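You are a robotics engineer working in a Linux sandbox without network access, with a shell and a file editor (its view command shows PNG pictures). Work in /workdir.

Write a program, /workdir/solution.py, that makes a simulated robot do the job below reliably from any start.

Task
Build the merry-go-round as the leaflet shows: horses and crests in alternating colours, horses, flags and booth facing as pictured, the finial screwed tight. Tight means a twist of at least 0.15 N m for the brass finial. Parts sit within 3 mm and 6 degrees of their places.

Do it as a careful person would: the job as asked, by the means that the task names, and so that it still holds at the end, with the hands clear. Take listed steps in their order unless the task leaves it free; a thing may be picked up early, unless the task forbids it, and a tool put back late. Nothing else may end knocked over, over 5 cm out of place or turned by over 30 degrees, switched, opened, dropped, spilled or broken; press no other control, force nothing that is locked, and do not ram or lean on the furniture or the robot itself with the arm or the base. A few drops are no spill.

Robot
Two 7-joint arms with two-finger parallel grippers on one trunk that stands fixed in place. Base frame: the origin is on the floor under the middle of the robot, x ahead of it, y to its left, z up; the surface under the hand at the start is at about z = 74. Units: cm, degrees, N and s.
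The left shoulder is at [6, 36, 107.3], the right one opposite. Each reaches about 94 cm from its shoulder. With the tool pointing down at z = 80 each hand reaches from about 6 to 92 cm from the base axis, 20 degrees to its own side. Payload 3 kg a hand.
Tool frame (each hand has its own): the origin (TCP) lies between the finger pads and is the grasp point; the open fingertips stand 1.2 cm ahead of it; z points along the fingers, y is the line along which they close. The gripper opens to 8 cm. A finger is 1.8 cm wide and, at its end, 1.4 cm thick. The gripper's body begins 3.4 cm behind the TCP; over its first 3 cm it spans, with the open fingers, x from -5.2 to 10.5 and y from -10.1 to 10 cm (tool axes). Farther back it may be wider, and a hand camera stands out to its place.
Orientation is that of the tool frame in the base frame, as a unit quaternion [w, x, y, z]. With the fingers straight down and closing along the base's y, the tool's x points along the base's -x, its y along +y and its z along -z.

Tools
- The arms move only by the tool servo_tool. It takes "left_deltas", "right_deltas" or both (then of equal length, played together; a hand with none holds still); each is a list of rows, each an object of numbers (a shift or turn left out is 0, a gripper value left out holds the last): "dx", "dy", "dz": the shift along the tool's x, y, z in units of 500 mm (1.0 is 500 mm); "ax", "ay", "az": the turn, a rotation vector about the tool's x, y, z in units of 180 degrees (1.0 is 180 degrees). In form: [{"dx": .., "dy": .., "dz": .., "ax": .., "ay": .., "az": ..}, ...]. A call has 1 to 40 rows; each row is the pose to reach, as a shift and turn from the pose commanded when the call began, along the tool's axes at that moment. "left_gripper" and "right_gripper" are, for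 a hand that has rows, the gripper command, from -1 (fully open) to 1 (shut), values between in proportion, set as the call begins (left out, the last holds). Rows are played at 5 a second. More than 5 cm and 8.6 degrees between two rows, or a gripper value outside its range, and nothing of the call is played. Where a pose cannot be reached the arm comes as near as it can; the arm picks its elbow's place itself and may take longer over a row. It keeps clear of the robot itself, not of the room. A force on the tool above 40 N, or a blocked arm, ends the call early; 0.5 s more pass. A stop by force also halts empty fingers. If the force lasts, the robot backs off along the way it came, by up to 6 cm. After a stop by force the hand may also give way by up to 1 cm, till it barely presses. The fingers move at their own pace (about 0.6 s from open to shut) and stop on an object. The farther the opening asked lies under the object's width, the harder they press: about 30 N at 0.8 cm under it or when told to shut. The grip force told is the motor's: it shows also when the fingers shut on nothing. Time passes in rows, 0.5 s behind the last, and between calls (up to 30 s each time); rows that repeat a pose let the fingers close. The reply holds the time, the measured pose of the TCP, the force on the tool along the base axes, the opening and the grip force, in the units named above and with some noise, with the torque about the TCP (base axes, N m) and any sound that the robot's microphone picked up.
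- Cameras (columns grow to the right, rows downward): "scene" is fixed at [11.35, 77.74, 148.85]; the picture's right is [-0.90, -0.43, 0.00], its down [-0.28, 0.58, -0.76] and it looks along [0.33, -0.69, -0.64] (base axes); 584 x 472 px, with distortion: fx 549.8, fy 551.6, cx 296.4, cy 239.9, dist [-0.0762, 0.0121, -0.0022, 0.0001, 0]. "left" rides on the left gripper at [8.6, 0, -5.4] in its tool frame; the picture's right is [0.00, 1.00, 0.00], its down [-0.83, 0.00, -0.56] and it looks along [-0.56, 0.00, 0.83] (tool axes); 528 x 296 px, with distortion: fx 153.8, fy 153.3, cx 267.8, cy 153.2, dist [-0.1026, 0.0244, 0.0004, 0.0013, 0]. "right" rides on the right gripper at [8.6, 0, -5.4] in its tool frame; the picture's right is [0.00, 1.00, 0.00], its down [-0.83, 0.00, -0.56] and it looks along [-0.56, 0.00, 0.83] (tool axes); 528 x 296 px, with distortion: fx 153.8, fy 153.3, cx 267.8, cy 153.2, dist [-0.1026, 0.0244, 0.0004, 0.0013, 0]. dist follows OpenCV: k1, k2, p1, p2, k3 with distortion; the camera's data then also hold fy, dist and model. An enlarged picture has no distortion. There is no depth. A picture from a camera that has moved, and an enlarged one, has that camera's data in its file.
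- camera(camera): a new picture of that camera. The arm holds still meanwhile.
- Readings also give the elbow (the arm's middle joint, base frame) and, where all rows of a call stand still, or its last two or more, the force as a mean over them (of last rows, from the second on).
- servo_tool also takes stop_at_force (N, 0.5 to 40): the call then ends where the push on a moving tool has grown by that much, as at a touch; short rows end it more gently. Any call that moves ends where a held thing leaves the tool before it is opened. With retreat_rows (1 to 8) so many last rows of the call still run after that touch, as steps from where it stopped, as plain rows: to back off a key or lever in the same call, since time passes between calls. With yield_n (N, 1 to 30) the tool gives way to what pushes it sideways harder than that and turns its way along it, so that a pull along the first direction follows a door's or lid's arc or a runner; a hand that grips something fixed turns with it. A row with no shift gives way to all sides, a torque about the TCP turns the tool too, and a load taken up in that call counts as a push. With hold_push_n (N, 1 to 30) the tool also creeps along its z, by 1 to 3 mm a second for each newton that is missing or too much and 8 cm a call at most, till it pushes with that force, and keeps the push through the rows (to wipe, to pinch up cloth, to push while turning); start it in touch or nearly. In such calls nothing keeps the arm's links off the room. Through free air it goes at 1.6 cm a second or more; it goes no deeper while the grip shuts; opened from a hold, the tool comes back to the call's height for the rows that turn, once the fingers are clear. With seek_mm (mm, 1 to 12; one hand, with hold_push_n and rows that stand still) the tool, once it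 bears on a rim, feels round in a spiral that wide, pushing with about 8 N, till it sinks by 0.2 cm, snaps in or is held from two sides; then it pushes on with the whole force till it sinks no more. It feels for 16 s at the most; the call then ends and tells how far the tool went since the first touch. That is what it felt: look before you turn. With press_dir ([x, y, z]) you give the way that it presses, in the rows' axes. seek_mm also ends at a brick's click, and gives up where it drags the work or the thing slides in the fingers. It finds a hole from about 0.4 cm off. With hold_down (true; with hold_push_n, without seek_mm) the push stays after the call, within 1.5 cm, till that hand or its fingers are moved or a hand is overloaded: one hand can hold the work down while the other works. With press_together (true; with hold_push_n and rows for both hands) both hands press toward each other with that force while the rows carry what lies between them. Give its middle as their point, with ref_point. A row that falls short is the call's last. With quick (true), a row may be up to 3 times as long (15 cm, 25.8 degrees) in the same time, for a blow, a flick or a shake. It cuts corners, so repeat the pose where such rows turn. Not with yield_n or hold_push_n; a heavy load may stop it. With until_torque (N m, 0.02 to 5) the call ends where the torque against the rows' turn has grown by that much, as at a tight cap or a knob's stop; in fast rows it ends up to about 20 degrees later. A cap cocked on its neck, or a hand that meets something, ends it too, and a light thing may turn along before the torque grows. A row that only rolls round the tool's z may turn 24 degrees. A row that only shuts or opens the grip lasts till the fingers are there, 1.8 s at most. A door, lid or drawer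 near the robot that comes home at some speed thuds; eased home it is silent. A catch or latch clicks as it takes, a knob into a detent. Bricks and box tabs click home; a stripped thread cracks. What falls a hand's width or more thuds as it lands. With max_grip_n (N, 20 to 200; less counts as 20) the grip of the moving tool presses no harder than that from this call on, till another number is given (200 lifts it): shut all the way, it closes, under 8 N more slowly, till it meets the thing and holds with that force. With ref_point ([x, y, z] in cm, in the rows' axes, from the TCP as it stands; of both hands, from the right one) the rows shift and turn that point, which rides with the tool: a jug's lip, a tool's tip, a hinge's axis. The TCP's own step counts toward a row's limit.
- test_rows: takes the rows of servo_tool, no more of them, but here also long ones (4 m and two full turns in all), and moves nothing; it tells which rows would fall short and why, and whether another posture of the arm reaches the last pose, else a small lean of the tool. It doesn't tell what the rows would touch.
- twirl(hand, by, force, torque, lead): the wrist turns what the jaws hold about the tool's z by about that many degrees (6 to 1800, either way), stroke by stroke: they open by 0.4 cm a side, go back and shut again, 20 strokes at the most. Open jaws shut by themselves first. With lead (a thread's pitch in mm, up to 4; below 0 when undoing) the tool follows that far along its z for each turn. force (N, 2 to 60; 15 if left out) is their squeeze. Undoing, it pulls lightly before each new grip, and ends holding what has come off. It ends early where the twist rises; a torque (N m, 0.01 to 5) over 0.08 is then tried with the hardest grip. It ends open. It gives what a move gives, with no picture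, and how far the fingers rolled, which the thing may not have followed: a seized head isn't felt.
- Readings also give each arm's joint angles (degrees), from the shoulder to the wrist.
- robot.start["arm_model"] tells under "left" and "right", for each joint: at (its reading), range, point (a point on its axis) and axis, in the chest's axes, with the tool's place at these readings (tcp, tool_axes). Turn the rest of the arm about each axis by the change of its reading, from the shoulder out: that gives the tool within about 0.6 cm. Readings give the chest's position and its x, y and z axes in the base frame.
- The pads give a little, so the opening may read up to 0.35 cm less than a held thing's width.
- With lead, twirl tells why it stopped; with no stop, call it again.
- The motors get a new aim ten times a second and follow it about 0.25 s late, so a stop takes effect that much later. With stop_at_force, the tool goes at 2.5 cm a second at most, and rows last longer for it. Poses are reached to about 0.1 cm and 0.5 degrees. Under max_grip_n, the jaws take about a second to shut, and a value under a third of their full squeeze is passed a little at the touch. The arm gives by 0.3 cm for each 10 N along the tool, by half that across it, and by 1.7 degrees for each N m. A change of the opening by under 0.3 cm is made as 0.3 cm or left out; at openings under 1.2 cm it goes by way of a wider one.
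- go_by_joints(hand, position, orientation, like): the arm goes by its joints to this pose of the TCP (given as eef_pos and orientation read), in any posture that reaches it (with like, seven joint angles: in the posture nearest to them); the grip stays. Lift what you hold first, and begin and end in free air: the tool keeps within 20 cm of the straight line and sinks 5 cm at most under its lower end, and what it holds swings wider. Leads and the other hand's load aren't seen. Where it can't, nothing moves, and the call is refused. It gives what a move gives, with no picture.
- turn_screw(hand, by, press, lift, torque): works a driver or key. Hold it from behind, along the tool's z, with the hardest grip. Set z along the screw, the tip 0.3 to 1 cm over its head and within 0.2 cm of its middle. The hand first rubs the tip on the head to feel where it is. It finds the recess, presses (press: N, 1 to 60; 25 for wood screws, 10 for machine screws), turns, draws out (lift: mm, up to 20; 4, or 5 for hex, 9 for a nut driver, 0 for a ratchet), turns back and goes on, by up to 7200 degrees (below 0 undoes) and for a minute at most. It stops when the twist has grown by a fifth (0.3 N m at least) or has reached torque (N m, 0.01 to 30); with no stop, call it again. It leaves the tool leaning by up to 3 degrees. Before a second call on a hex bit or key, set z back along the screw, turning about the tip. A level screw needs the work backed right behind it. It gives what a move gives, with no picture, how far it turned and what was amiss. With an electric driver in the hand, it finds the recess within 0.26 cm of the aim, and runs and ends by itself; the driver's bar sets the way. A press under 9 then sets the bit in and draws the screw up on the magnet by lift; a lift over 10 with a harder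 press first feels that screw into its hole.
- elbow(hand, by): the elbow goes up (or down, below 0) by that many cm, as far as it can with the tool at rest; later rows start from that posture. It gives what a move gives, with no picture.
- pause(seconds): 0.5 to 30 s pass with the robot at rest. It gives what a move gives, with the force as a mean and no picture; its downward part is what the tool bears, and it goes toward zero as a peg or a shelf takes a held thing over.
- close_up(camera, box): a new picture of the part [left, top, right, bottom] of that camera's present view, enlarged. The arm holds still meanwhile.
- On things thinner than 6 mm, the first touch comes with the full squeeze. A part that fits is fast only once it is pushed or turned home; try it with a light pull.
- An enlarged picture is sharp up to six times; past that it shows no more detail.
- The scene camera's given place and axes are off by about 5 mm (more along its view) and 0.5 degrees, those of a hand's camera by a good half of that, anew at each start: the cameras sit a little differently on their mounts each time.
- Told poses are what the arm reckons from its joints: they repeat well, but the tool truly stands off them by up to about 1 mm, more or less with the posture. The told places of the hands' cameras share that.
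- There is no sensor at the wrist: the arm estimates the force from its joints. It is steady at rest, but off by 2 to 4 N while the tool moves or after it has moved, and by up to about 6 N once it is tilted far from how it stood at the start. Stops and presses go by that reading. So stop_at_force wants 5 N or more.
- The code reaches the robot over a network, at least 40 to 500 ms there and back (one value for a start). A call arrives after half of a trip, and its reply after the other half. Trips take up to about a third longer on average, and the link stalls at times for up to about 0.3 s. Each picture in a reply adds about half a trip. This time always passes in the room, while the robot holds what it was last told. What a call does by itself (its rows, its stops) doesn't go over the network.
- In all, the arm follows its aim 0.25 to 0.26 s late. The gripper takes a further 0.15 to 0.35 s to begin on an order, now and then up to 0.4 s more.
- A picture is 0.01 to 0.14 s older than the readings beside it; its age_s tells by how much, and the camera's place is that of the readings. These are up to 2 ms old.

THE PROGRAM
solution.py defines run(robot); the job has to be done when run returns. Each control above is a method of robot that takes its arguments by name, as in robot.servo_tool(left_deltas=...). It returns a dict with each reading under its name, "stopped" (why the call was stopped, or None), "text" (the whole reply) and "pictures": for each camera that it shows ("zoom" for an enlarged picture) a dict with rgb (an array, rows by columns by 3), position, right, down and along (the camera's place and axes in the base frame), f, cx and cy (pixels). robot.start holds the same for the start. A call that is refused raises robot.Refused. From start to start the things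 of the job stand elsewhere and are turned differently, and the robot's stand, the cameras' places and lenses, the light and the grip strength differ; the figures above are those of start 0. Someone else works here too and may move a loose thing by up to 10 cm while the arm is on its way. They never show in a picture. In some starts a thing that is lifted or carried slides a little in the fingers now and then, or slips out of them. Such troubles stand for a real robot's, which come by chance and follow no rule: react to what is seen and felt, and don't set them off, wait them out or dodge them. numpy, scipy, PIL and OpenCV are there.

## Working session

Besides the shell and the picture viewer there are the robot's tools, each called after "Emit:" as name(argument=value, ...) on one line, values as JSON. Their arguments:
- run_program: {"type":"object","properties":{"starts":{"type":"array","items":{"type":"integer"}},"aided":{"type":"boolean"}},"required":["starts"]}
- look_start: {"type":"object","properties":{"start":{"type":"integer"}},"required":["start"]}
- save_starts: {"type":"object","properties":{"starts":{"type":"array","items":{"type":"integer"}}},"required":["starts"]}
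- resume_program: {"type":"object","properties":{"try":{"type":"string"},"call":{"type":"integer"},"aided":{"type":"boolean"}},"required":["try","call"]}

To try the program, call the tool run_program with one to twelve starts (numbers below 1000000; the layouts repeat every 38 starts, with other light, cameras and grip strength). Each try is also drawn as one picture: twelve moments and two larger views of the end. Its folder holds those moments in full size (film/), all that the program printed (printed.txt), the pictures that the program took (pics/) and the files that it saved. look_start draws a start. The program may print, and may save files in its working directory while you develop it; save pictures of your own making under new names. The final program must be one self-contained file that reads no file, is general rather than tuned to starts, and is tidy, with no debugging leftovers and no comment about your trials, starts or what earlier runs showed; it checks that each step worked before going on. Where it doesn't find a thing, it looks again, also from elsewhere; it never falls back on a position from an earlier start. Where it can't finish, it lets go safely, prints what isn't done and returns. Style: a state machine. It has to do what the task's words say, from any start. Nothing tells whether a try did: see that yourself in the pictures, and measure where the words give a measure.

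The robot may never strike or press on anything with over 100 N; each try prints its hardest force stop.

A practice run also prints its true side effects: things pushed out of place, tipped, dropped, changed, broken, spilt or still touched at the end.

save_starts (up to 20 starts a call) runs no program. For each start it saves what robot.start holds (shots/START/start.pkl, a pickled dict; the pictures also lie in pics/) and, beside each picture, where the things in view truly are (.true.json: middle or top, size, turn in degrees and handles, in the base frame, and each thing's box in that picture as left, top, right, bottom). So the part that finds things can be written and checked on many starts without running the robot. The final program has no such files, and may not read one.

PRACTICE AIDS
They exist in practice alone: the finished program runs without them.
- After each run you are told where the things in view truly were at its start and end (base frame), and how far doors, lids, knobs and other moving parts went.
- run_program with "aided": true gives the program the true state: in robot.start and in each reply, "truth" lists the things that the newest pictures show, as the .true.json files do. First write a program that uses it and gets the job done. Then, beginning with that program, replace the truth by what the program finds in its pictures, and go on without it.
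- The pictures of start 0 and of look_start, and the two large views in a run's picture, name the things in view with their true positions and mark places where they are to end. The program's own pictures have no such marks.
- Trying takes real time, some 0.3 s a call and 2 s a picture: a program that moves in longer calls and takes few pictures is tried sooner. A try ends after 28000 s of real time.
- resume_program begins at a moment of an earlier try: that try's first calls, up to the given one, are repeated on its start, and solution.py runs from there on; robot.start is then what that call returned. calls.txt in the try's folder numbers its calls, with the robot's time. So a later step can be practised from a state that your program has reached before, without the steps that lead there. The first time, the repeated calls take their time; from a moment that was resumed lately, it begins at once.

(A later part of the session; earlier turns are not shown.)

```bash
cd /workdir; sed -n 331,620p src/60_job.py
```

```text
            return False
        offset = untwist(inv(move.grip.pose) @ inv(thing.pose) @ arm.pose) * (1, 0, 1, 0, 1, 0)
        move.held = inv(move.grip.pose @ twist(offset))
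        arm.take(thing, move.held)
        return True

    def is_held(self):
        """Whether the fingers press on something as wide as the place of the grip."""
        arm, width = self.move.arm, self.move.grip.width
        return max(width - 0.37, EMPTY_GAP) < arm.gap < width + 0.2 and arm.read("grip_force") > 8

    def find_in_hand(self, views):
        """Measures the held part anew; tells whether it is seen there."""
        move, thing = self.move, self.move.thing
        thing.local, options = move.held, {"frame": views[-1].tool @ shift(z=0.4), "poses": [move.arm.pose @ move.held]}
        found = self.world.locate(thing, views, GRIPPED, **options)
        if found.edges < 0.72:
            slid = self.world.locate(thing, views, SLID, keep=False, **options)
            if slid.is_fair and slid.edges > found.edges + 0.07:
                found, thing.pose = slid, slid.pose
        if not near(move.held, thing.local, 0.2, 3):
            move.held = thing.local
        return found.is_fair and self.is_held()

    def lift(self):
        arm, thing = self.move.arm, self.move.thing
        arm.move(raised(arm.aim, 1.2), step=0.3)
        arm.move(raised(arm.aim, 1.8), step=0.8)
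        return State.CARRY if self.find_in_hand([arm.look_closely(thing.skin)]) else State.PUT_BACK

    # ---- bringing it to its seat

    def over_seat(self, height):
        """The tool's pose that holds the part so high above its seat."""
        return raised(self.move.seat.pose, height) @ inv(self.move.thing.local)

    def height(self):
        return self.move.thing.pose[2, 3] - self.move.seat.pose[2, 3]

    def find_base(self, views):
        """Measures the carousel or the holder as a whole, and then the part that bears the seat."""
        base = self.move.seat.base.thing
        root = base.root
        level = standing(*root.pose[:2, 3], self.world.level(root.middle), yaw_of(root.pose))
        fits = [self.world.locate(root, views, CLOSE, [level], frame=level)]
        if len(self.world.group(root)) > 1:
            fits.append(self.world.locate(base, views, SEATED, alone=base is root))
        is_there = any(found.is_fair for found in fits)
        if root.kind is PLINTH and not is_there and not self.missing:
            self.lose(root)
        return is_there

    def carry(self):
        """A wide part hides its seat from the camera, so that is looked at from both sides first."""
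        arm, thing, seat = self.move.arm, self.move.thing, self.move.seat
        if seat.base and thing.kind in DISCS:
            above = self.over_seat(seat.entry + 6)
            sides = sorted((-16, 16), key=lambda side: apart(above @ shift(y=side), arm.aim))
            stands = [above @ shift(x, side, z) for x, z in ((-3, 0), (3, -5)) for side in sides]
            views = [arm.look_closely(ball(seat.pose[:3, 3], 6), 1.0) for _ in self.visit(arm, stands, 2)]
            if not self.find_base(views):
                return State.PUT_BACK
        arrived = self.is_held() and self.get_to(arm, self.over_seat(seat.entry + 2.5))
        return State.ALIGN if arrived else State.PUT_BACK

    def align(self):
        arm, thing, seat = self.move.arm, self.move.thing, self.move.seat
        if thing.kind is FINIAL and seat.base:
            back = self.wind_back()
            self.move.held = thing.local = thing.local @ turn(z=-back)
        for height in (seat.entry + 0.6, seat.entry + 0.3):
            views = [arm.look_closely(np.r_[thing.skin, ball(seat.pose[:3, 3], 4)], 1.0)]
            if not self.find_in_hand(views) or seat.base and thing.kind not in DISCS and not self.find_base(views):
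                return State.PUT_BACK
            arm.move(self.over_seat(height), step=0.5, angle=3, stop_at_force=8)
        return State.INSERT

    def push_down(self):
        """Lowers the part, going on from wherever a bevel has nudged it, until it is home or stuck."""
        arm, last = self.move.arm, np.inf
        while 0.12 < self.height() < last - 0.08:
            last = self.height()
            arm.move(raised(arm.aim, -last - 0.1), step=0.15, stop_at_force=8)

    def insert(self):
        move, arm, seat = self.move, self.move.arm, self.move.seat
        self.push_down()
        if move.thing.kind is FINIAL and seat.base:
            return State.SCREW
        if self.height() > 0.25 and seat.base:
            arm.play([arm.aim] * 3, hold_push_n=9, seek_mm=3, press_dir=(-arm.aim[2, :3]).tolist())
            self.push_down()
        if self.height() < 0.35:
            return State.RELEASE
        move.misses += 1
        arm.move(self.over_seat(seat.entry + 2.5), step=0.5)
        return State.CARRY if move.misses < 3 else State.PUT_BACK

    def put_back(self):
        """Gives up a move: the part goes back to where it was taken."""
        move, arm, thing = self.move, self.move.arm, self.move.thing
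        self.failed.append((arm, move.pick))
        move.seat = Seat(thing.kind, move.start)
        self.get_to(arm, self.over_seat(move.seat.entry + 2.5))
        self.find_in_hand([arm.look_closely(thing.skin, 1.3)])
        arm.move(self.over_seat(move.seat.entry + 0.3), step=0.5, angle=3, stop_at_force=8)
        self.push_down()
        return State.RELEASE

    def recover(self):
        """A part has slipped out of the fingers, and is looked for under them."""
        thing = self.move.thing
        self.move.arm.let_go(self.move.ajar)
        thing.pose = standing(*thing.pose[:2, 3], self.world.table, yaw_of(thing.pose))
        return self.lose(thing)

    def release(self):
        arm = self.move.arm
        arm.let_go(self.move.ajar)
        arm.move(drawn_back(arm.aim, 2), drawn_back(arm.aim, HOVER), step=1.0)
        return State.CHECK

    def check(self):
        """Measures how the part has come to rest; where that is in doubt, also from above."""
        arm, thing, seat = self.move.arm, self.move.thing, self.move.seat
        views = [arm.look_closely(np.r_[thing.skin, ball(seat.pose[:3, 3], 4)], 1.1)]
        for again in (False, True):
            if again:
                views += self.look_down_on(arm, thing)
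            if seat.base:
                self.find_base(views)
                found = self.world.locate(thing, views, LET_GO, seat.stances, frame=seat.pose, tries=4)
            else:
                upright = standing(*seat.pose[:3, 3], yaw_of(seat.pose))
                found = self.world.locate(thing, views, ROUGH, [seat.pose if lies(seat.pose) else upright])
            if found.is_fair and seat.holds(thing.pose):
                return State.PLAN
        return State.PLAN if self.is_seen(arm, thing, views) else self.lose(thing)

    def straighten(self):
        """Pinches a part that is askew in its socket, which stands it upright. The jolt may tip its neighbours."""
        move, arm, seat = self.move, self.move.arm, self.move.seat
        if not self.hover(move.place):
            return State.PLAN
        for back in (2.0, 0.0):
            views = [arm.look_closely(ball(seat.pose[:3, 3], 5), 1.0)]
            if not self.find_base(views) or arm.move(drawn_back(move.place, back), step=0.5, stop_at_force=8):
                break
        else:
            arm.set_gap(0.0, max_grip_n=LIGHT_GRIP)
            if self.height() > 0.2:
                arm.move(raised(arm.aim, 0.05 - self.height()), step=0.15, stop_at_force=8)
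        for other in self.seats:
            other.is_new |= other.base is seat.base
        seat.vacate()
        return State.RELEASE

    # ---- the finial

    def wind_back(self):
        """Rolls the wrist back far enough for a stroke; tells by how much."""
        arm = self.move.arm
        back = float(np.clip(arm.joints[6] - arm.chain.range[6, 1] + 30 + STROKE, 1, 300))
        for _ in range(2):
            arm.play([arm.aim @ turn(z=-back / 2 * min(row / 8, 1)) for row in range(1, 10)])
        return back

    def wind(self, by, **options):
        """Turns the finial about its axis, following the thread."""
        arm, axis = self.move.arm, shift(*self.move.thing.pose[:3, 3])
        angles = np.r_[np.linspace(0, by, int(abs(by) / 8) + 2)[1:], by]
        return arm.play([axis @ standing(0, 0, -PITCH * angle / 360, -angle) @ inv(axis) @ arm.aim
                         for angle in angles], **options)

    def fingers_slide(self):
        """Whether the finial's ribs stay behind as the shut fingers turn on a little."""
        arm, thing = self.move.arm, self.move.thing
        before = arm.look_closely(thing.skin)
        self.wind(4)
        return rib_shift(before, arm.look_closely(thing.skin), thing.local) > 2.2

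    def screw(self):
        """One stroke. The shut fingers slide on the finial only at well over the twist that is asked for."""
        move = self.move
        move.strokes += 1
        resists = self.wind(STROKE, until_torque=0.45)
        is_down = self.height() < 0.28
        if is_down:
            if resists:
                self.wind(8)     # a stop backs off a little
            resists = self.fingers_slide()
        move.slides = move.slides + 1 if resists else 0
        if not self.is_held():
            return State.PUT_BACK
        if move.slides >= 2 and is_down:
            self.is_tight = True
            return State.EASE_BACK
        if move.slides < 4 and move.strokes < MOST_STROKES:
            return State.REGRIP
        move.arm.act("twirl", by=-1800, lead=-10 * PITCH)
        move.strokes = move.slides = 0
        move.misses += 1
        return State.LIFT if move.arm.gap < move.grip.width + 0.2 and move.misses < 3 else State.RELEASE

    def regrip(self):
        move, arm, thing = self.move, self.move.arm, self.move.thing
        arm.let_go(move.ajar)
        self.wind_back()
        views = [arm.look_closely(np.r_[thing.skin, ball(move.seat.pose[:3, 3], 4)], 1.0)]
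        self.find_base(views)
        if self.world.locate(thing, views, CLOSE).is_fair:
            thing.pose = standing(*thing.pose[:3, 3], yaw_of(arm.aim @ inv(move.grip.pose)))
            arm.move(thing.pose @ move.grip.pose, step=0.2)
            if self.take_hold(SCREW_GRIP):
                return State.SCREW
        return State.RELEASE

    def ease_back(self):
        """The tight finial has taken the column to the end of its play, and now turns it back to the middle."""
        arm, seat = self.move.arm, self.move.seat
        column, yaws = seat.base.base.thing, []
        for _ in range(3):
            self.world.locate(column, [arm.look_closely(ball(seat.pose[:3, 3], 7), 1.0)], SEATED)
            yaws.append(yaw_of(column.pose))
            left = COLUMN_PLAY - wrap(yaws[-1] - yaws[0])
            if left < 0.8:
                break
            self.wind(-min(left, 2.5))
        return State.RELEASE

    # ---- the end

    def look_over(self):
        """Pictures of the carousel from above and from round it, by both arms."""
        plinth, views = self.plinth.thing, []
        skin = np.concatenate([thing.skin for thing in self.world.group(plinth)])
        middle, top = (skin.min(0) + skin.max(0)) / 2, np.r_[plinth.pose[:2, 3], skin[:, 2].max() - 5]
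        for arm in sorted(self.arms.values(), key=lambda arm: near(arm.aim, rest_pose(arm), 1, 5)):
            side = SIDE[arm.name]
            above = [viewpoint(top, 21, yaw * side, lean) for lean in (-20, 0) for yaw in (50, 90, 0)]
            around = [viewpoint(middle, distance, yaw * side, lean)
                      for distance, lean in ((26, 25), (30, 10)) for yaw in (-15, -75)]
            views += [arm.look_closely(ball(top, 8.5), 1.0) for _ in self.visit(arm, above, 1)]
            views += [arm.look_closely(skin, 1.05) for _ in self.visit(arm, around, 2)]
        return views

    def inspect(self):
        """Measures each new part in its seat; one that is off and can be taken out is put in anew."""
        world, plinth, views = self.world, self.plinth.thing, self.look_over()
        world.locate(plinth, views, CLOSE)
        for base in dict.fromkeys(seat.base.thing for seat in self.seats if seat.thing and seat.is_new):
            world.locate(base, views, SEATED, alone=base is plinth)
        for seat in self.seats:
            if seat.thing is None or not seat.is_new:
                continue
            thing, seat.is_new = seat.thing, False
            found = world.locate(thing, views, LET_GO, seat.stances, frame=seat.pose, alone=True, keep=False)
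            seat.is_off = found.support > 60 and not (found.is_fair and seat.holds(found.pose, 0.3, 6))
            if seat.is_off and thing.kind is not FINIAL and world.group(thing) == [thing]:
                seat.vacate()
                thing.pose = found.pose
                return self.lose(thing)
            if thing.kind.holder and found.is_fair and not seat.is_off:
                thing.pose = found.pose
        return State.PLAN

    def finish(self):
        """Sets down whatever is still held, and takes both hands clear."""
        for arm in self.arms.values():
            if arm.load:
                arm.move(raised(arm.aim, self.world.table - arm.load.skin[:, 2].min()), step=0.5, stop_at_force=8)
                self.release()
        for arm in self.arms.values():
            self.park(arm)
        return State.DONE


def run(robot):
    Job(robot).run()
```

```bash
cd /workdir; cat runs/038_start157/printed.txt; grep -v '^  #' runs/038_start157/log.txt | grep -n -E 'crest|STRAIGHTEN|INSPECT|NO ROUTE' | awk -F: '$1>330' | cut -c1-170 | grep -v 'gather' | tail -75; grep -n STOP runs/038_start157/log.txt | cut -c1-200 | tail -12
```

```text
Not done: blue crest
seated 20 attempts 21113111111111112311 pinches 00000000001400100000 calls 874 real 1487 cpu 221 MB 292
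332:    fit teal crest  v[396] s0.15 e 0.93 p 0.00 n  285 d [ 0.07  0.03  0.15  0.02 -0.02  1.19] lean 0.2  0.1s
334:APPROACH call 396 real 751 blue crest right seat at [ 56.37 -18.21  76.17] yaws 90 31 leans 0 0 cost 1.06 None
335:    fit blue crest  v[399] s0.60 e 0.91 p 0.00 n  121 d [ 0.02 -0.02  0.04  0.82  0.31  0.23] lean 0.5  0.1s
337:    fit blue crest  v[401] s0.20 e 0.86 p 0.00 n  140 d [ 0.    0.04 -0.01 -0.07 -0.03  0.02] lean 0.4  0.1s
339:    fit blue crest  v[405] s0.08 e 0.96 p 0.00 n  114 d [-0.01 -0.   -0.03 -0.06  0.02  0.08] lean 0.4  0.1s
342:    fit blue crest  v[408] s0.08 e 0.94 p 0.00 n   92 d [-0.02 -0.01 -0.01 -0.05  0.19  0.18] lean 0.4  0.1s
345:    fit blue crest  v[410] s0.08 e 0.92 p 0.00 n  100 d [-0.01 -0.   -0.03 -0.03  0.14 -0.02] lean 0.5  0.1s
353:    fit blue crest  v[415] s0.15 e 0.96 p 0.00 n  133 d [-0.02  0.02  0.1   0.02 -0.72 -0.14] lean 0.7  0.1s
355:APPROACH call 415 real 773 teal crest right seat at [ 51.76 -18.18  76.17] yaws 90 91 leans 1 0 cost 1.28 None
356:    fit teal crest  v[418] s0.60 e 0.93 p 0.01 n  259 d [ 0.08 -0.01 -0.01  0.04  0.35 -0.2 ] lean 0.5  0.1s
358:    fit teal crest  v[420] s0.20 e 0.88 p 0.00 n  140 d [-0.01  0.02  0.05  0.11  0.14 -0.02] lean 0.4  0.1s
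360:    fit teal crest  v[424] s0.08 e 0.91 p 0.00 n  116 d [ 0.   -0.01 -0.02 -0.06 -0.09  0.1 ] lean 0.4  0.1s
363:    fit teal crest  v[427] s0.08 e 0.95 p 0.00 n   85 d [-0.   -0.   -0.01 -0.01 -0.17  0.03] lean 0.5  0.1s
366:    fit teal crest  v[429] s0.08 e 0.90 p 0.00 n   95 d [ 0.01 -0.   -0.02 -0.04 -0.1   0.06] lean 0.0  0.1s
374:    fit teal crest  v[434] s0.15 e 0.96 p 0.00 n  121 d [-0.    0.06  0.05  0.2  -0.62 -0.05] lean 0.7  0.1s
376:APPROACH call 434 real 796 blue crest right seat at [ 61.   -18.29  76.18] yaws 89 -29 leans 0 0 cost 1.21 None
377:    fit blue crest  v[437] s0.60 e 0.90 p 0.00 n  259 d [0.1  0.05 0.08 0.45 0.16 0.25] lean 0.2  0.1s
379:    fit blue crest  v[439] s0.20 e 0.91 p 0.00 n  140 d [ 0.    0.03 -0.01  0.11  0.05 -0.01] lean 0.2  0.1s
381:    fit blue crest  v[443] s0.08 e 0.93 p 0.00 n  113 d [ 0.01 -0.    0.   -0.12 -0.07  0.14] lean 0.4  0.1s
384:    fit blue crest  v[446] s0.08 e 0.96 p 0.00 n   89 d [-0.    0.    0.01 -0.   -0.03 -0.11] lean 0.1  0.1s
387:    fit blue crest  v[448] s0.08 e 0.90 p 0.00 n   99 d [-0.   -0.    0.01 -0.04 -0.01 -0.07] lean 0.1  0.1s
395:    fit blue crest  v[453] s0.15 e 0.94 p 0.00 n  133 d [ 0.03  0.01  0.14  0.03 -0.09 -0.07] lean 0.1  0.1s
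397:APPROACH call 453 real 818 teal crest right seat at [ 65.61 -18.24  76.17] yaws 90 31 leans 0 0 cost 1.85 None
398:    fit teal crest  v[456] s0.60 e 0.84 p 0.00 n  122 d [ 0.04  0.    0.01  0.71  0.42 -0.  ] lean 0.4  0.1s
400:    fit teal crest  v[458] s0.20 e 0.85 p 0.00 n  140 d [ 0.02  0.08  0.02 -0.03 -0.   -0.01] lean 0.3  0.1s
402:    fit teal crest  v[462] s0.08 e 0.95 p 0.00 n  114 d [ 0.02 -0.01 -0.01 -0.05 -0.04  0.18] lean 0.4  0.1s
405:    fit teal crest  v[465] s0.08 e 0.96 p 0.00 n   94 d [ 0.02 -0.01 -0.    0.   -0.12  0.12] lean 0.2  0.1s
408:    fit teal crest  v[467] s0.08 e 0.95 p 0.00 n  103 d [ 0.02 -0.   -0.01 -0.04  0.07  0.04] lean 0.6  0.1s
416:    fit teal crest  v[472] s0.15 e 0.94 p 0.00 n  287 d [ 0.03 -0.02  0.12 -0.69  0.81  0.08] lean 0.8  0.1s
616:  NO ROUTE right [ 48. -50. 102.] yaw 0 tilt 0
638:INSPECT call 773 real 1355
639:  NO ROUTE right [55.49  0.96 99.34] yaw -50 tilt 20
640:  NO ROUTE right [54.82  0.71 99.34] yaw -90 tilt 20
641:  NO ROUTE right [55.87  1.76 99.34] yaw 0 tilt 20
642:  NO ROUTE right [52.76  4.22 98.96] yaw -50 tilt 0
643:  NO ROUTE right [54.82  4.97 98.96] yaw -90 tilt 0
644:  NO ROUTE right [51.62  1.76 98.96] yaw 0 tilt 0
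645:  NO ROUTE right [ 49.95 -10.04  95.02] yaw 75 tilt 25
646:  NO ROUTE right [ 42.01  -1.22 100.64] yaw 15 tilt 10
647:  NO ROUTE right [ 50.14  -9.34 100.64] yaw 75 tilt 10
648:  NO ROUTE right [ 48. -50. 102.] yaw 0 tilt 0
656:    fit blue crest  v[776, 782, 785, 788] s0.15 e 0.78 p 0.67 n  416 d [ 0.02  0.02 -0.    0.5   0.49 -0.13] lean 0.4  0.4s
657:    fit teal crest  v[776, 782, 785, 788] s0.15 e 0.78 p 0.57 n  295 d [ 0.03  0.18 -0.11 -2.42  0.18 -0.85] lean 3.3  0.3s
658:    fit blue crest  v[776, 782, 785, 788] s0.15 e 0.59 p 0.38 n  295 d [ 0.04 -0.03 -0.04 -8.15  1.34  0.28] lean 9.1  0.4s
659:    fit teal crest  v[776, 782, 785, 788] s0.15 e 0.79 p 0.98 n  262 d [-0.04 -0.04 -0.06 -0.46  0.95 -0.6 ] lean 1.2  0.3s
660:    fit blue crest  v[776, 782, 785, 788] s0.15 e 0.76 p 0.95 n  248 d [-0.03 -0.01 -0.03  0.15 -0.01  0.29] lean 0.6  0.3s
661:    fit teal crest  v[776, 782, 785, 788] s0.15 e 0.77 p 0.76 n  397 d [ 0.02 -0.03  0.05 -7.47 -0.32  0.2 ] lean 7.6  0.4s
668:STRAIGHTEN call 788 real 1384
678:    fit teal crest  v[798] s0.15 e 0.96 p 0.00 n  142 d [ 0.01  0.05  0.03  7.81 -0.48  0.15] lean 0.6  0.1s
680:INSPECT call 798 real 1398
683:    fit blue crest  v[801, 804, 807, 812, 815, 818] s0.15 e 0.79 p 0.57 n  637 d [-0.03 -0.01 -0.   -0.23 -0.24 -0.23] lean 0.6  0.6s
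684:    fit teal crest  v[801, 804, 807, 812, 815, 818] s0.15 e 0.74 p 0.76 n  548 d [ 0.01 -0.23  0.06 -5.61 -0.29 -0.02] lean 8.7  0.6s
685:    fit blue crest  v[801, 804, 807, 812, 815, 818] s0.15 e 0.55 p 0.36 n  403 d [-0.08  0.03  0.14  0.2  -1.38  0.41] lean 8.7  0.7s
686:    fit teal crest  v[801, 804, 807, 812, 815, 818] s0.15 e 0.86 p 0.99 n  420 d [ 0.02 -0.   -0.03  0.22 -0.92  0.43] lean 0.2  0.5s
687:    fit blue crest  v[801, 804, 807, 812, 815, 818] s0.15 e 0.74 p 0.99 n  414 d [ 0.02 -0.02  0.03 -0.31  0.22 -0.24] lean 0.5  0.6s
688:    fit teal crest  v[801, 804, 807, 812, 815, 818] s0.15 e 0.79 p 0.75 n  531 d [ 0.   -0.01 -0.06 -0.2  -0.01  0.63] lean 0.4  0.6s
690:STRAIGHTEN call 818 real 1420
700:    fit teal crest  v[828] s0.15 e 0.95 p 0.00 n  299 d [-0.07  0.08  0.12  7.23  0.3   0.32] lean 0.8  0.2s
702:STRAIGHTEN call 828 real 1434
710:    fit blue crest  v[836] s0.15 e 0.74 p 0.48 n  271 d [-0.19  0.04  0.07  8.64 -1.79 -0.29] lean 2.6  0.2s
715:INSPECT call 852 real 1458
718:    fit blue crest  v[855, 858, 861, 866, 869, 872] s0.15 e 0.71 p 0.54 n  645 d [ 0.    0.03  0.01  0.07 -0.04 -0.12] lean 0.6  0.7s
719:    fit teal crest  v[855, 858, 861, 866, 869, 872] s0.15 e 0.80 p 0.83 n  555 d [-0.   -0.03 -0.06 -2.    0.19 -0.1 ] lean 3.0  0.6s
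720:    fit blue crest  v[855, 858, 861, 866, 869, 872] s0.15 e 0.49 p 0.40 n  429 d [  0.16  -0.03  -0.01 -10.14   2.67   2.47] lean 9.7  0.7s
721:    fit teal crest  v[855, 858, 861, 866, 869, 872] s0.15 e 0.85 p 1.00 n  429 d [ 0.02  0.    0.01 -0.13  0.42 -0.02] lean 0.4  0.5s
722:    fit blue crest  v[855, 858, 861, 866, 869, 872] s0.15 e 0.77 p 0.96 n  387 d [ 0.02 -0.    0.    0.05 -0.45  0.15] lean 0.2  0.6s
723:    fit teal crest  v[855, 858, 861, 866, 869, 872] s0.15 e 0.76 p 0.75 n  530 d [ 0.   -0.02 -0.01 -0.44  0.42 -0.67] lean 0.7  0.6s
112:  #101 servo_tool l rows 29 t 178 pos [54.68  1.56 81.79] F [-0.4 -0.5 -0.1] Tz -0.03 gap 3.49 gf 39.9 J [ 10  34  25 116 -24  36  51] STOP stopped in row 9 (left hand): the force on the tool chan
237:  #181 servo_tool l rows 24 t 324 pos [59.58  4.37 87.44] F [ 0.3  0.2 -0.2] Tz -0.32 gap 0.0 gf 29.1 J [  -4   34   37  110  -28   45 -112] STOP stopped in row 24 (left hand): the held thing left
259:  #211 servo_tool l rows 16 t 395 pos [55.2  16.37 75.54] F [-0.9 -0.8  1.7] Tz -0.08 gap 2.6 gf 0.1 J [-79 -75 118 134 147  46  93] STOP stopped in row 16 (left hand): the force on the tool passe
260:  #212 servo_tool l rows 8 t 397 pos [55.19 16.37 75.54] F [-2.4 -0.4  2.9] Tz -0.13 gap 2.6 gf 0.0 J [-79 -75 118 134 147  46  93] STOP stopped in row 4 (left hand): the force on the tool changed
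758:  #541 servo_tool r rows 10 t 969 pos [54.61  1.58 91.54] F [-1.3  1.1  2.5] Tz 0.17 gap 2.5 gf 40.4 J [ -20   46   66  109  -50   61 -133] STOP stopped in row 7 (right hand): the force on the too
759:  #542 servo_tool r rows 7 t 971 pos [54.63  1.56 91.54] F [-1.4  0.7  1.9] Tz 0.05 gap 2.5 gf 39.9 J [ -20   46   66  109  -50   61 -133] STOP stopped in row 5 (right hand): the force on the tool
877:  #627 servo_tool r rows 21 t 1144 pos [54.67  1.64 90.56] F [-0.6 -0.9  2.2] Tz 0.17 gap 2.52 gf 31.9 J [-16  41  59 110 -43  55 -94] STOP stopped in row 6 (right hand): the torque grew by the am
891:  #638 servo_tool r rows 21 t 1157 pos [54.71  1.61 90.52] F [-0.1  0.4  0.1] Tz 0.15 gap 2.54 gf 32.6 J [ -19   46   64  109  -49   58 -131] STOP stopped in row 4 (right hand): the torque grew by
993:  #718 servo_tool r rows 12 t 1311 pos [44.93  7.96 78.91] F [-0.8 -1.4  0.2] Tz 0.16 gap 2.54 gf 40.4 J [-61 -69 121 121  78  23  12] STOP stopped in row 9 (right hand): the force on the tool cha
1067:  #770 servo_tool r rows 12 t 1404 pos [44.58  1.64 79.  ] F [-1.6 -2.6  3.4] Tz 0.25 gap 0.42 gf 40.4 J [-82 -53 143 113 138 -14 -64] STOP stopped in row 12 (right hand): the force on the tool c
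```

View /workdir/runs/038_start157/film.png

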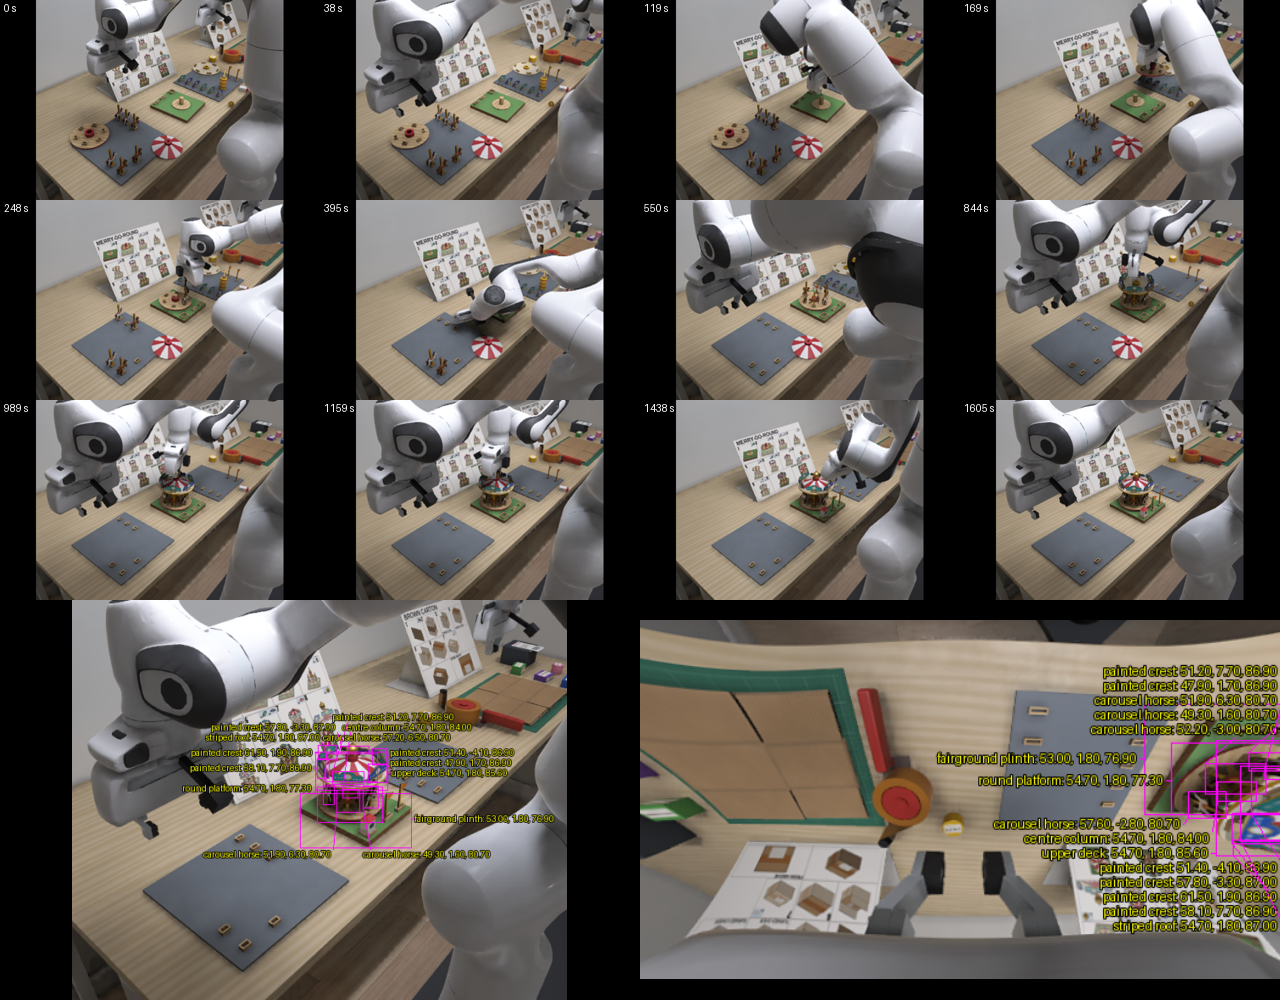

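```bash
cd /workdir; L=runs/038_start157/log.txt; n=$(grep -n 'INSPECT call 773' $L | cut -d: -f1); tail -n +$n $L | grep -v 'NO ROUTE' | grep -v -E 'fit (flag|booth|finial|canopy|white|brown|platform)' | cut -c1-150 | sed -E 's/J \[.*\]//' | sed -n '22,95p'; cat dev/mv.py | head -30
```

```text
  PINCH 14 left yaw 30 lean 45 cost 4.2
  #790 servo_tool l rows 27 t 1455 pos [55.14  9.92 92.12] F [-0.4  1.1  0.5] Tz 0.10 gap 1.47 gf 0.1   
    fit plinth      v[791] s0.20 e 0.81 p 0.93 n 1018 d [-0.02 -0.04  0.04 -0.1  -0.12  0.15]   0.3s
    fit upper deck  v[791] s0.05 e 0.86 p 0.92 n  411 d [-0.01 -0.    0.    0.03  0.02 -0.05]   0.1s
  #792 servo_tool l rows 10 t 1459 pos [52.68  8.49 89.43] F [-0.7  0.5  0.7] Tz 0.18 gap 1.47 gf 0.0   
    fit plinth      v[793] s0.20 e 0.82 p 0.86 n  876 d [ 0.   -0.01 -0.02 -0.01 -0.01 -0.04]   0.3s
    fit upper deck  v[793] s0.05 e 0.87 p 0.92 n  395 d [ 0.01  0.01  0.01  0.03  0.01 -0.04]   0.1s
  #794 servo_tool l rows 6 t 1461 pos [51.43  7.75 87.96] F [-1.6 -0.2  2.2] Tz 0.06 gap 1.47 gf 0.2   
  #795 servo_tool l rows 3 t 1463 pos [51.44  7.76 87.96] F [-1.6 -0.1  2.2] Tz 0.09 gap 0.38 gf 20.2   
RELEASE call 795 real 1395
  #796 servo_tool l rows 3 t 1465 pos [51.44  7.76 87.96] F [-1.7 -0.2  2.1] Tz 0.07 gap 2.18 gf 0.1   
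  #797 servo_tool l rows 10 t 1468 pos [55.12 10.   92.17] F [-1.6  0.2  0.4] Tz -0.06 gap 2.18 gf 0.0   
CHECK call 797 real 1397
    fit plinth      v[798] s0.20 e 0.77 p 0.92 n  749 d [-0.02  0.02 -0.    0.07  0.08  0.04]   0.2s
    fit upper deck  v[798] s0.05 e 0.82 p 0.68 n  143 d [ 0.   -0.    0.    0.05  0.04  0.  ]   0.1s
    fit teal crest  v[798] s0.15 e 0.96 p 0.00 n  142 d [ 0.01  0.05  0.03  7.81 -0.48  0.15] lean 0.6  0.1s
PLAN call 798 real 1398
INSPECT call 798 real 1398
  #800 servo_tool l rows 13 t 1472 pos [55.37  2.45 99.2 ] F [-0.5 -1.6  1.5] Tz -0.05 gap 2.18 gf 0.1   
  #803 servo_tool l rows 20 t 1477 pos [41.13  4.79 94.89] F [-0.2 -1.7  3. ] Tz 0.06 gap 2.18 gf 0.0   
  #806 servo_tool l rows 11 t 1480 pos [49.8  13.49 94.87] F [ 0.2 -2.4  1. ] Tz 0.08 gap 2.18 gf 0.0   
  #809 servo_tool l rows 20 t 1485 pos [ 47.97  50.03 101.96] F [-1.4 -1.6  0.6] Tz -0.16 gap 2.18 gf 0.0   
  #811 servo_tool r rows 18 t 1489 pos [55.12  0.93 99.16] F [1.1 1.4 2.9] Tz 0.27 gap 2.23 gf 0.0   
  #814 servo_tool r rows 20 t 1494 pos [41.2  -1.42 94.93] F [-1.4 -0.5  2. ] Tz 0.36 gap 2.23 gf 0.1   
  #817 servo_tool r rows 11 t 1498 pos [ 49.85 -10.15  94.91] F [-1.5  0.3  1. ] Tz 0.36 gap 2.23 gf 0.0   
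    fit plinth      v[801, 804, 807, 812, 815, 818] s0.20 e 0.71 p 0.69 n 10512 d [ 0.04  0.03 -0.03  0.1   0.   -0.09]   1.9s
    fit upper deck  v[801, 804, 807, 812, 815, 818] s0.05 e 0.70 p 0.73 n 4543 d [ 0.   -0.02  0.01 -0.01 -0.14  0.06]   1.0s
    fit blue crest  v[801, 804, 807, 812, 815, 818] s0.15 e 0.79 p 0.57 n  637 d [-0.03 -0.01 -0.   -0.23 -0.24 -0.23] lean 0.6  0.6s
    fit teal crest  v[801, 804, 807, 812, 815, 818] s0.15 e 0.74 p 0.76 n  548 d [ 0.01 -0.23  0.06 -5.61 -0.29 -0.02] lean 8.7  0.6s
    fit blue crest  v[801, 804, 807, 812, 815, 818] s0.15 e 0.55 p 0.36 n  403 d [-0.08  0.03  0.14  0.2  -1.38  0.41] lean 8.7  0.7s
    fit teal crest  v[801, 804, 807, 812, 815, 818] s0.15 e 0.86 p 0.99 n  420 d [ 0.02 -0.   -0.03  0.22 -0.92  0.43] lean 0.2  0.5s
    fit blue crest  v[801, 804, 807, 812, 815, 818] s0.15 e 0.74 p 0.99 n  414 d [ 0.02 -0.02  0.03 -0.31  0.22 -0.24] lean 0.5  0.6s
    fit teal crest  v[801, 804, 807, 812, 815, 818] s0.15 e 0.79 p 0.75 n  531 d [ 0.   -0.01 -0.06 -0.2  -0.01  0.63] lean 0.4  0.6s
PLAN call 818 real 1419
STRAIGHTEN call 818 real 1420
  PINCH 10 right yaw -30 lean 45 cost 5.0
  #820 servo_tool r rows 27 t 1511 pos [55.32 -6.35 92.4 ] F [-0.1  2.2  4.1] Tz 0.36 gap 1.53 gf 0.1   
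    fit plinth      v[821] s0.20 e 0.70 p 0.87 n 1045 d [-0.01 -0.05 -0.02 -0.25 -0.15 -0.02]   0.3s
    fit upper deck  v[821] s0.05 e 0.83 p 0.89 n  404 d [-0.03 -0.   -0.01  0.73 -0.42  0.34]   0.1s
  #822 servo_tool r rows 11 t 1514 pos [52.88 -4.97 89.49] F [1.1 0.7 4.3] Tz 0.34 gap 1.53 gf 0.2   
    fit plinth      v[823] s0.20 e 0.83 p 0.89 n  928 d [ 0.01  0.    0.02 -0.03  0.06  0.01]   0.3s
    fit upper deck  v[823] s0.05 e 0.88 p 0.94 n  393 d [-0.02  0.02  0.    0.13 -0.09  0.08]   0.1s
  #824 servo_tool r rows 6 t 1517 pos [51.69 -4.26 88.  ] F [1.4 2.2 3.6] Tz 0.24 gap 1.53 gf 0.0   
  #825 servo_tool r rows 3 t 1518 pos [51.69 -4.27 88.  ] F [1.4 2.2 3.6] Tz 0.23 gap 0.38 gf 20.6   
RELEASE call 825 real 1430
  #826 servo_tool r rows 3 t 1520 pos [51.69 -4.27 88.  ] F [1.3 2.2 3.6] Tz 0.23 gap 2.18 gf 0.1   
  #827 servo_tool r rows 10 t 1523 pos [55.36 -6.33 92.24] F [-1.   3.6  2.8] Tz 0.39 gap 2.18 gf 0.0   
CHECK call 827 real 1433
    fit plinth      v[828] s0.20 e 0.79 p 0.88 n  785 d [-0.02  0.01 -0.01  0.01 -0.11 -0.11]   0.2s
    fit upper deck  v[828] s0.05 e 0.96 p 0.70 n  139 d [ 0.01  0.    0.01 -0.22  0.13 -0.16]   0.1s
    fit teal crest  v[828] s0.15 e 0.95 p 0.00 n  299 d [-0.07  0.08  0.12  7.23  0.3   0.32] lean 0.8  0.2s
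PLAN call 828 real 1434
STRAIGHTEN call 828 real 1434
  PINCH 11 left yaw 31 lean 45 cost 4.7
  #830 servo_tool r rows 19 t 1528 pos [ 47.93 -50.03 101.85] F [1.  1.6 0.6] Tz 0.14 gap 2.18 gf 0.1   
  #832 servo_tool l rows 22 t 1534 pos [62.01 -1.73 92.27] F [-0.1  0.2  0.8] Tz 0.19 gap 1.68 gf 0.0   
    fit plinth      v[833] s0.20 e 0.37 p 0.81 n  855 BAD d [-0.21  0.05 -0.03  1.06  0.02 -0.1 ]   0.4s
    fit upper deck  v[833] s0.05 e 0.28 p 0.64 n  440 BAD d [-0.11  0.16 -0.    0.06  0.04  1.1 ]   0.1s
RELEASE call 833 real 1439
  #834 servo_tool l rows 3 t 1536 pos [62.01 -1.72 92.29] F [-0.2  0.   0.7] Tz 0.18 gap 2.18 gf 0.0   
  #835 servo_tool l rows 11 t 1539 pos [65.66  0.5  96.53] F [-1.1  0.4  0.2] Tz -0.06 gap 2.18 gf 0.2   
CHECK call 835 real 1441
    fit plinth      v[836] s0.20 e 0.66 p 0.72 n  624 d [ 0.13  0.14  0.03  0.91 -0.19  0.19]   0.3s
    fit upper deck  v[836] s0.05 e 0.80 p 0.48 n  195 d [ 0.01  0.   -0.    0.01 -0.01 -0.14]   0.1s
    fit blue crest  v[836] s0.15 e 0.74 p 0.48 n  271 d [-0.19  0.04  0.07  8.64 -1.79 -0.29] lean 2.6  0.2s
PLAN call 836 real 1442
SEARCH call 836 real 1442
  #838 servo_tool l rows 23 t 1545 pos [43.68 16.03 97.19] F [ 0.4 -1.4  1.3] Tz -0.12 gap 8.0 gf 0.0   
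  #842 servo_tool l rows 11 t 1548 pos [32.91  4.29 97.28] F [ 0.8 -0.8  0.6] Tz 0.00 gap 8.0 gf 0.0   
  #846 servo_tool l rows 10 t 1552 pos [40.54 -9.95 97.31] F [-0.1 -0.5  1.3] Tz -0.02 gap 8.0 gf 0.0   
  #850 servo_tool l rows 13 t 1555 pos [49.03  2.18 94.63] F [-1.4  1.   0.7] Tz -0.20 gap 8.0 gf 0.2   
    fit plinth      v[839, 840, 843, 844, 847, 848, 851, 852] s3.00 e 0.69 p 0.64 n 8672 d [-0.12  0.03 -0.04  0.07  0.8  -0.17]   6.4s
PLAN call 852 real 1458
INSPECT call 852 real 1458
"""python mv.py RUN:n[r] ... -> pics/a.png ; crops to the last fitted thing with 'c'"""
from vf import *
ims=[]; cache={}
for a in sys.argv[1:]:
    r,n=a.split(':'); r=r if '_' in r else glob.glob('/workdir/runs/*_start'+r)[-1].split('/')[-1]
    if r not in cache: cache={r:(getviews(r),list(many(rdir(r)+'/fits.pkl')))}
    V,F=cache[r]; k=int(n.rstrip('rb')); k=min(V,key=lambda q:abs(q-k)); v=asview(V[k]); fs=[f for f in F if k in f['views']]; items=[]
    if fs and not n.endswith('r'): items=[(KINDS[q].shape,p) for q,p,_ in fs[-1]['world'] if q not in('mat','leaflet')]
    cover=np.concatenate([carry(p,s.triangles) for s,p in items]+[carry(v.tool,hand_triangles(v.gap))])
    ims.append(overlay(v,items,1.2 if len(sys.argv)>5 else 1.6,cover)[::-1,::-1])
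mont(ims,3 if len(ims)>4 else min(len(ims),2),1,'/workdir/pics/a.png',sys.argv[1:])
```

```bash
cd /workdir; ls runs/038_start157/pics | tail -30; sed -n 255,261p runs/038_start157/log.txt | cut -c1-330; grep -n 'APPROACH' runs/038_start157/log.txt | sed -n 5,9p
```

```text
895_zoom.json
895_zoom.png
898_zoom.json
898_zoom.png
899_left.json
899_left.png
902_zoom.json
902_zoom.png
903_left.json
903_left.png
906_zoom.json
906_zoom.png
907_left.json
907_left.png
910_zoom.json
910_zoom.png
911_left.json
911_left.png
914_zoom.json
914_zoom.png
917_zoom.json
917_zoom.png
920_zoom.json
920_zoom.png
925_zoom.json
925_zoom.png
928_zoom.json
928_zoom.png
931_zoom.json
931_zoom.png
  #207 go_by_joints l rows 0 t 383 pos [ 48.01  50.   102.02] F [ 1.5 -1.5 -0.6] Tz -0.32 gap 8.0 gf 0.1 J [-92 -41  68 140  42  66 -51]  
  #209 servo_tool l rows 37 t 391 pos [51.67 18.04 79.85] F [ 0.  -1.2  1.7] Tz -0.01 gap 2.6 gf 0.1 J [-70 -73 113 144 144  49  96]  
    fit brown horse v[210] s0.60 e 0.90 p 0.95 n  298 d [ 0.03  0.    0.05 -0.51  0.07  0.11] lean 90.1  0.2s
GRASP call 210 real 511
  #211 servo_tool l rows 16 t 395 pos [55.2  16.37 75.54] F [-0.9 -0.8  1.7] Tz -0.08 gap 2.6 gf 0.1 J [-79 -75 118 134 147  46  93] STOP stopped in row 16 (left hand): the force on the tool passed its limit at 40 N (the readings are from after the stop); the commanded pose is now the measured one left joints allow a turn about 
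  #212 servo_tool l rows 8 t 397 pos [55.19 16.37 75.54] F [-2.4 -0.4  2.9] Tz -0.13 gap 2.6 gf 0.0 J [-79 -75 118 134 147  46  93] STOP stopped in row 4 (left hand): the force on the tool changed by as much as was asked; the commanded pose now lies on the row's line, as far along as the tool got left joints allow a turn about t
  #213 servo_tool l rows 2 t 398 pos [55.2  16.38 75.64] F [-0.8 -0.8  1.3] Tz -0.17 gap 2.6 gf 0.1 J [-79 -75 118 134 147  46  93]  
188:APPROACH call 146 real 397 white horse left seat at [65.06 26.53 78.52] yaws 1 120 leans 1 0 cost 2.72 [ -7.1  -14.63 -11.08 142.51  -3.49  51.91 -15.75]
224:APPROACH call 169 real 428 brown horse left seat at [55.87 26.5  78.48] yaws -1 180 leans 1 0 cost 2.34 None
253:APPROACH call 204 real 499 brown horse left REST at [58.15 14.97 74.26] yaws 156 0 leans 40 50 cost 6.85 [-94.54 -45.29  69.69 139.09  45.81  68.25 -53.15]
286:APPROACH call 228 real 532 brown horse left seat at [42.72 45.48 78.5 ] yaws 0 180 leans 0 0 cost 2.80 [ -7.1  -14.63 -11.08 142.51  -3.49  51.91 -15.75]
321:APPROACH call 251 real 560 white horse left seat at [47.94 45.49 78.47] yaws 0 -119 leans 1 0 cost 2.05 None
```

```bash
cd /workdir/dev; python mv.py 157:776r 157:833 157:836 157:855r 157:866r 157:872r
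```

```text
(no output)
```

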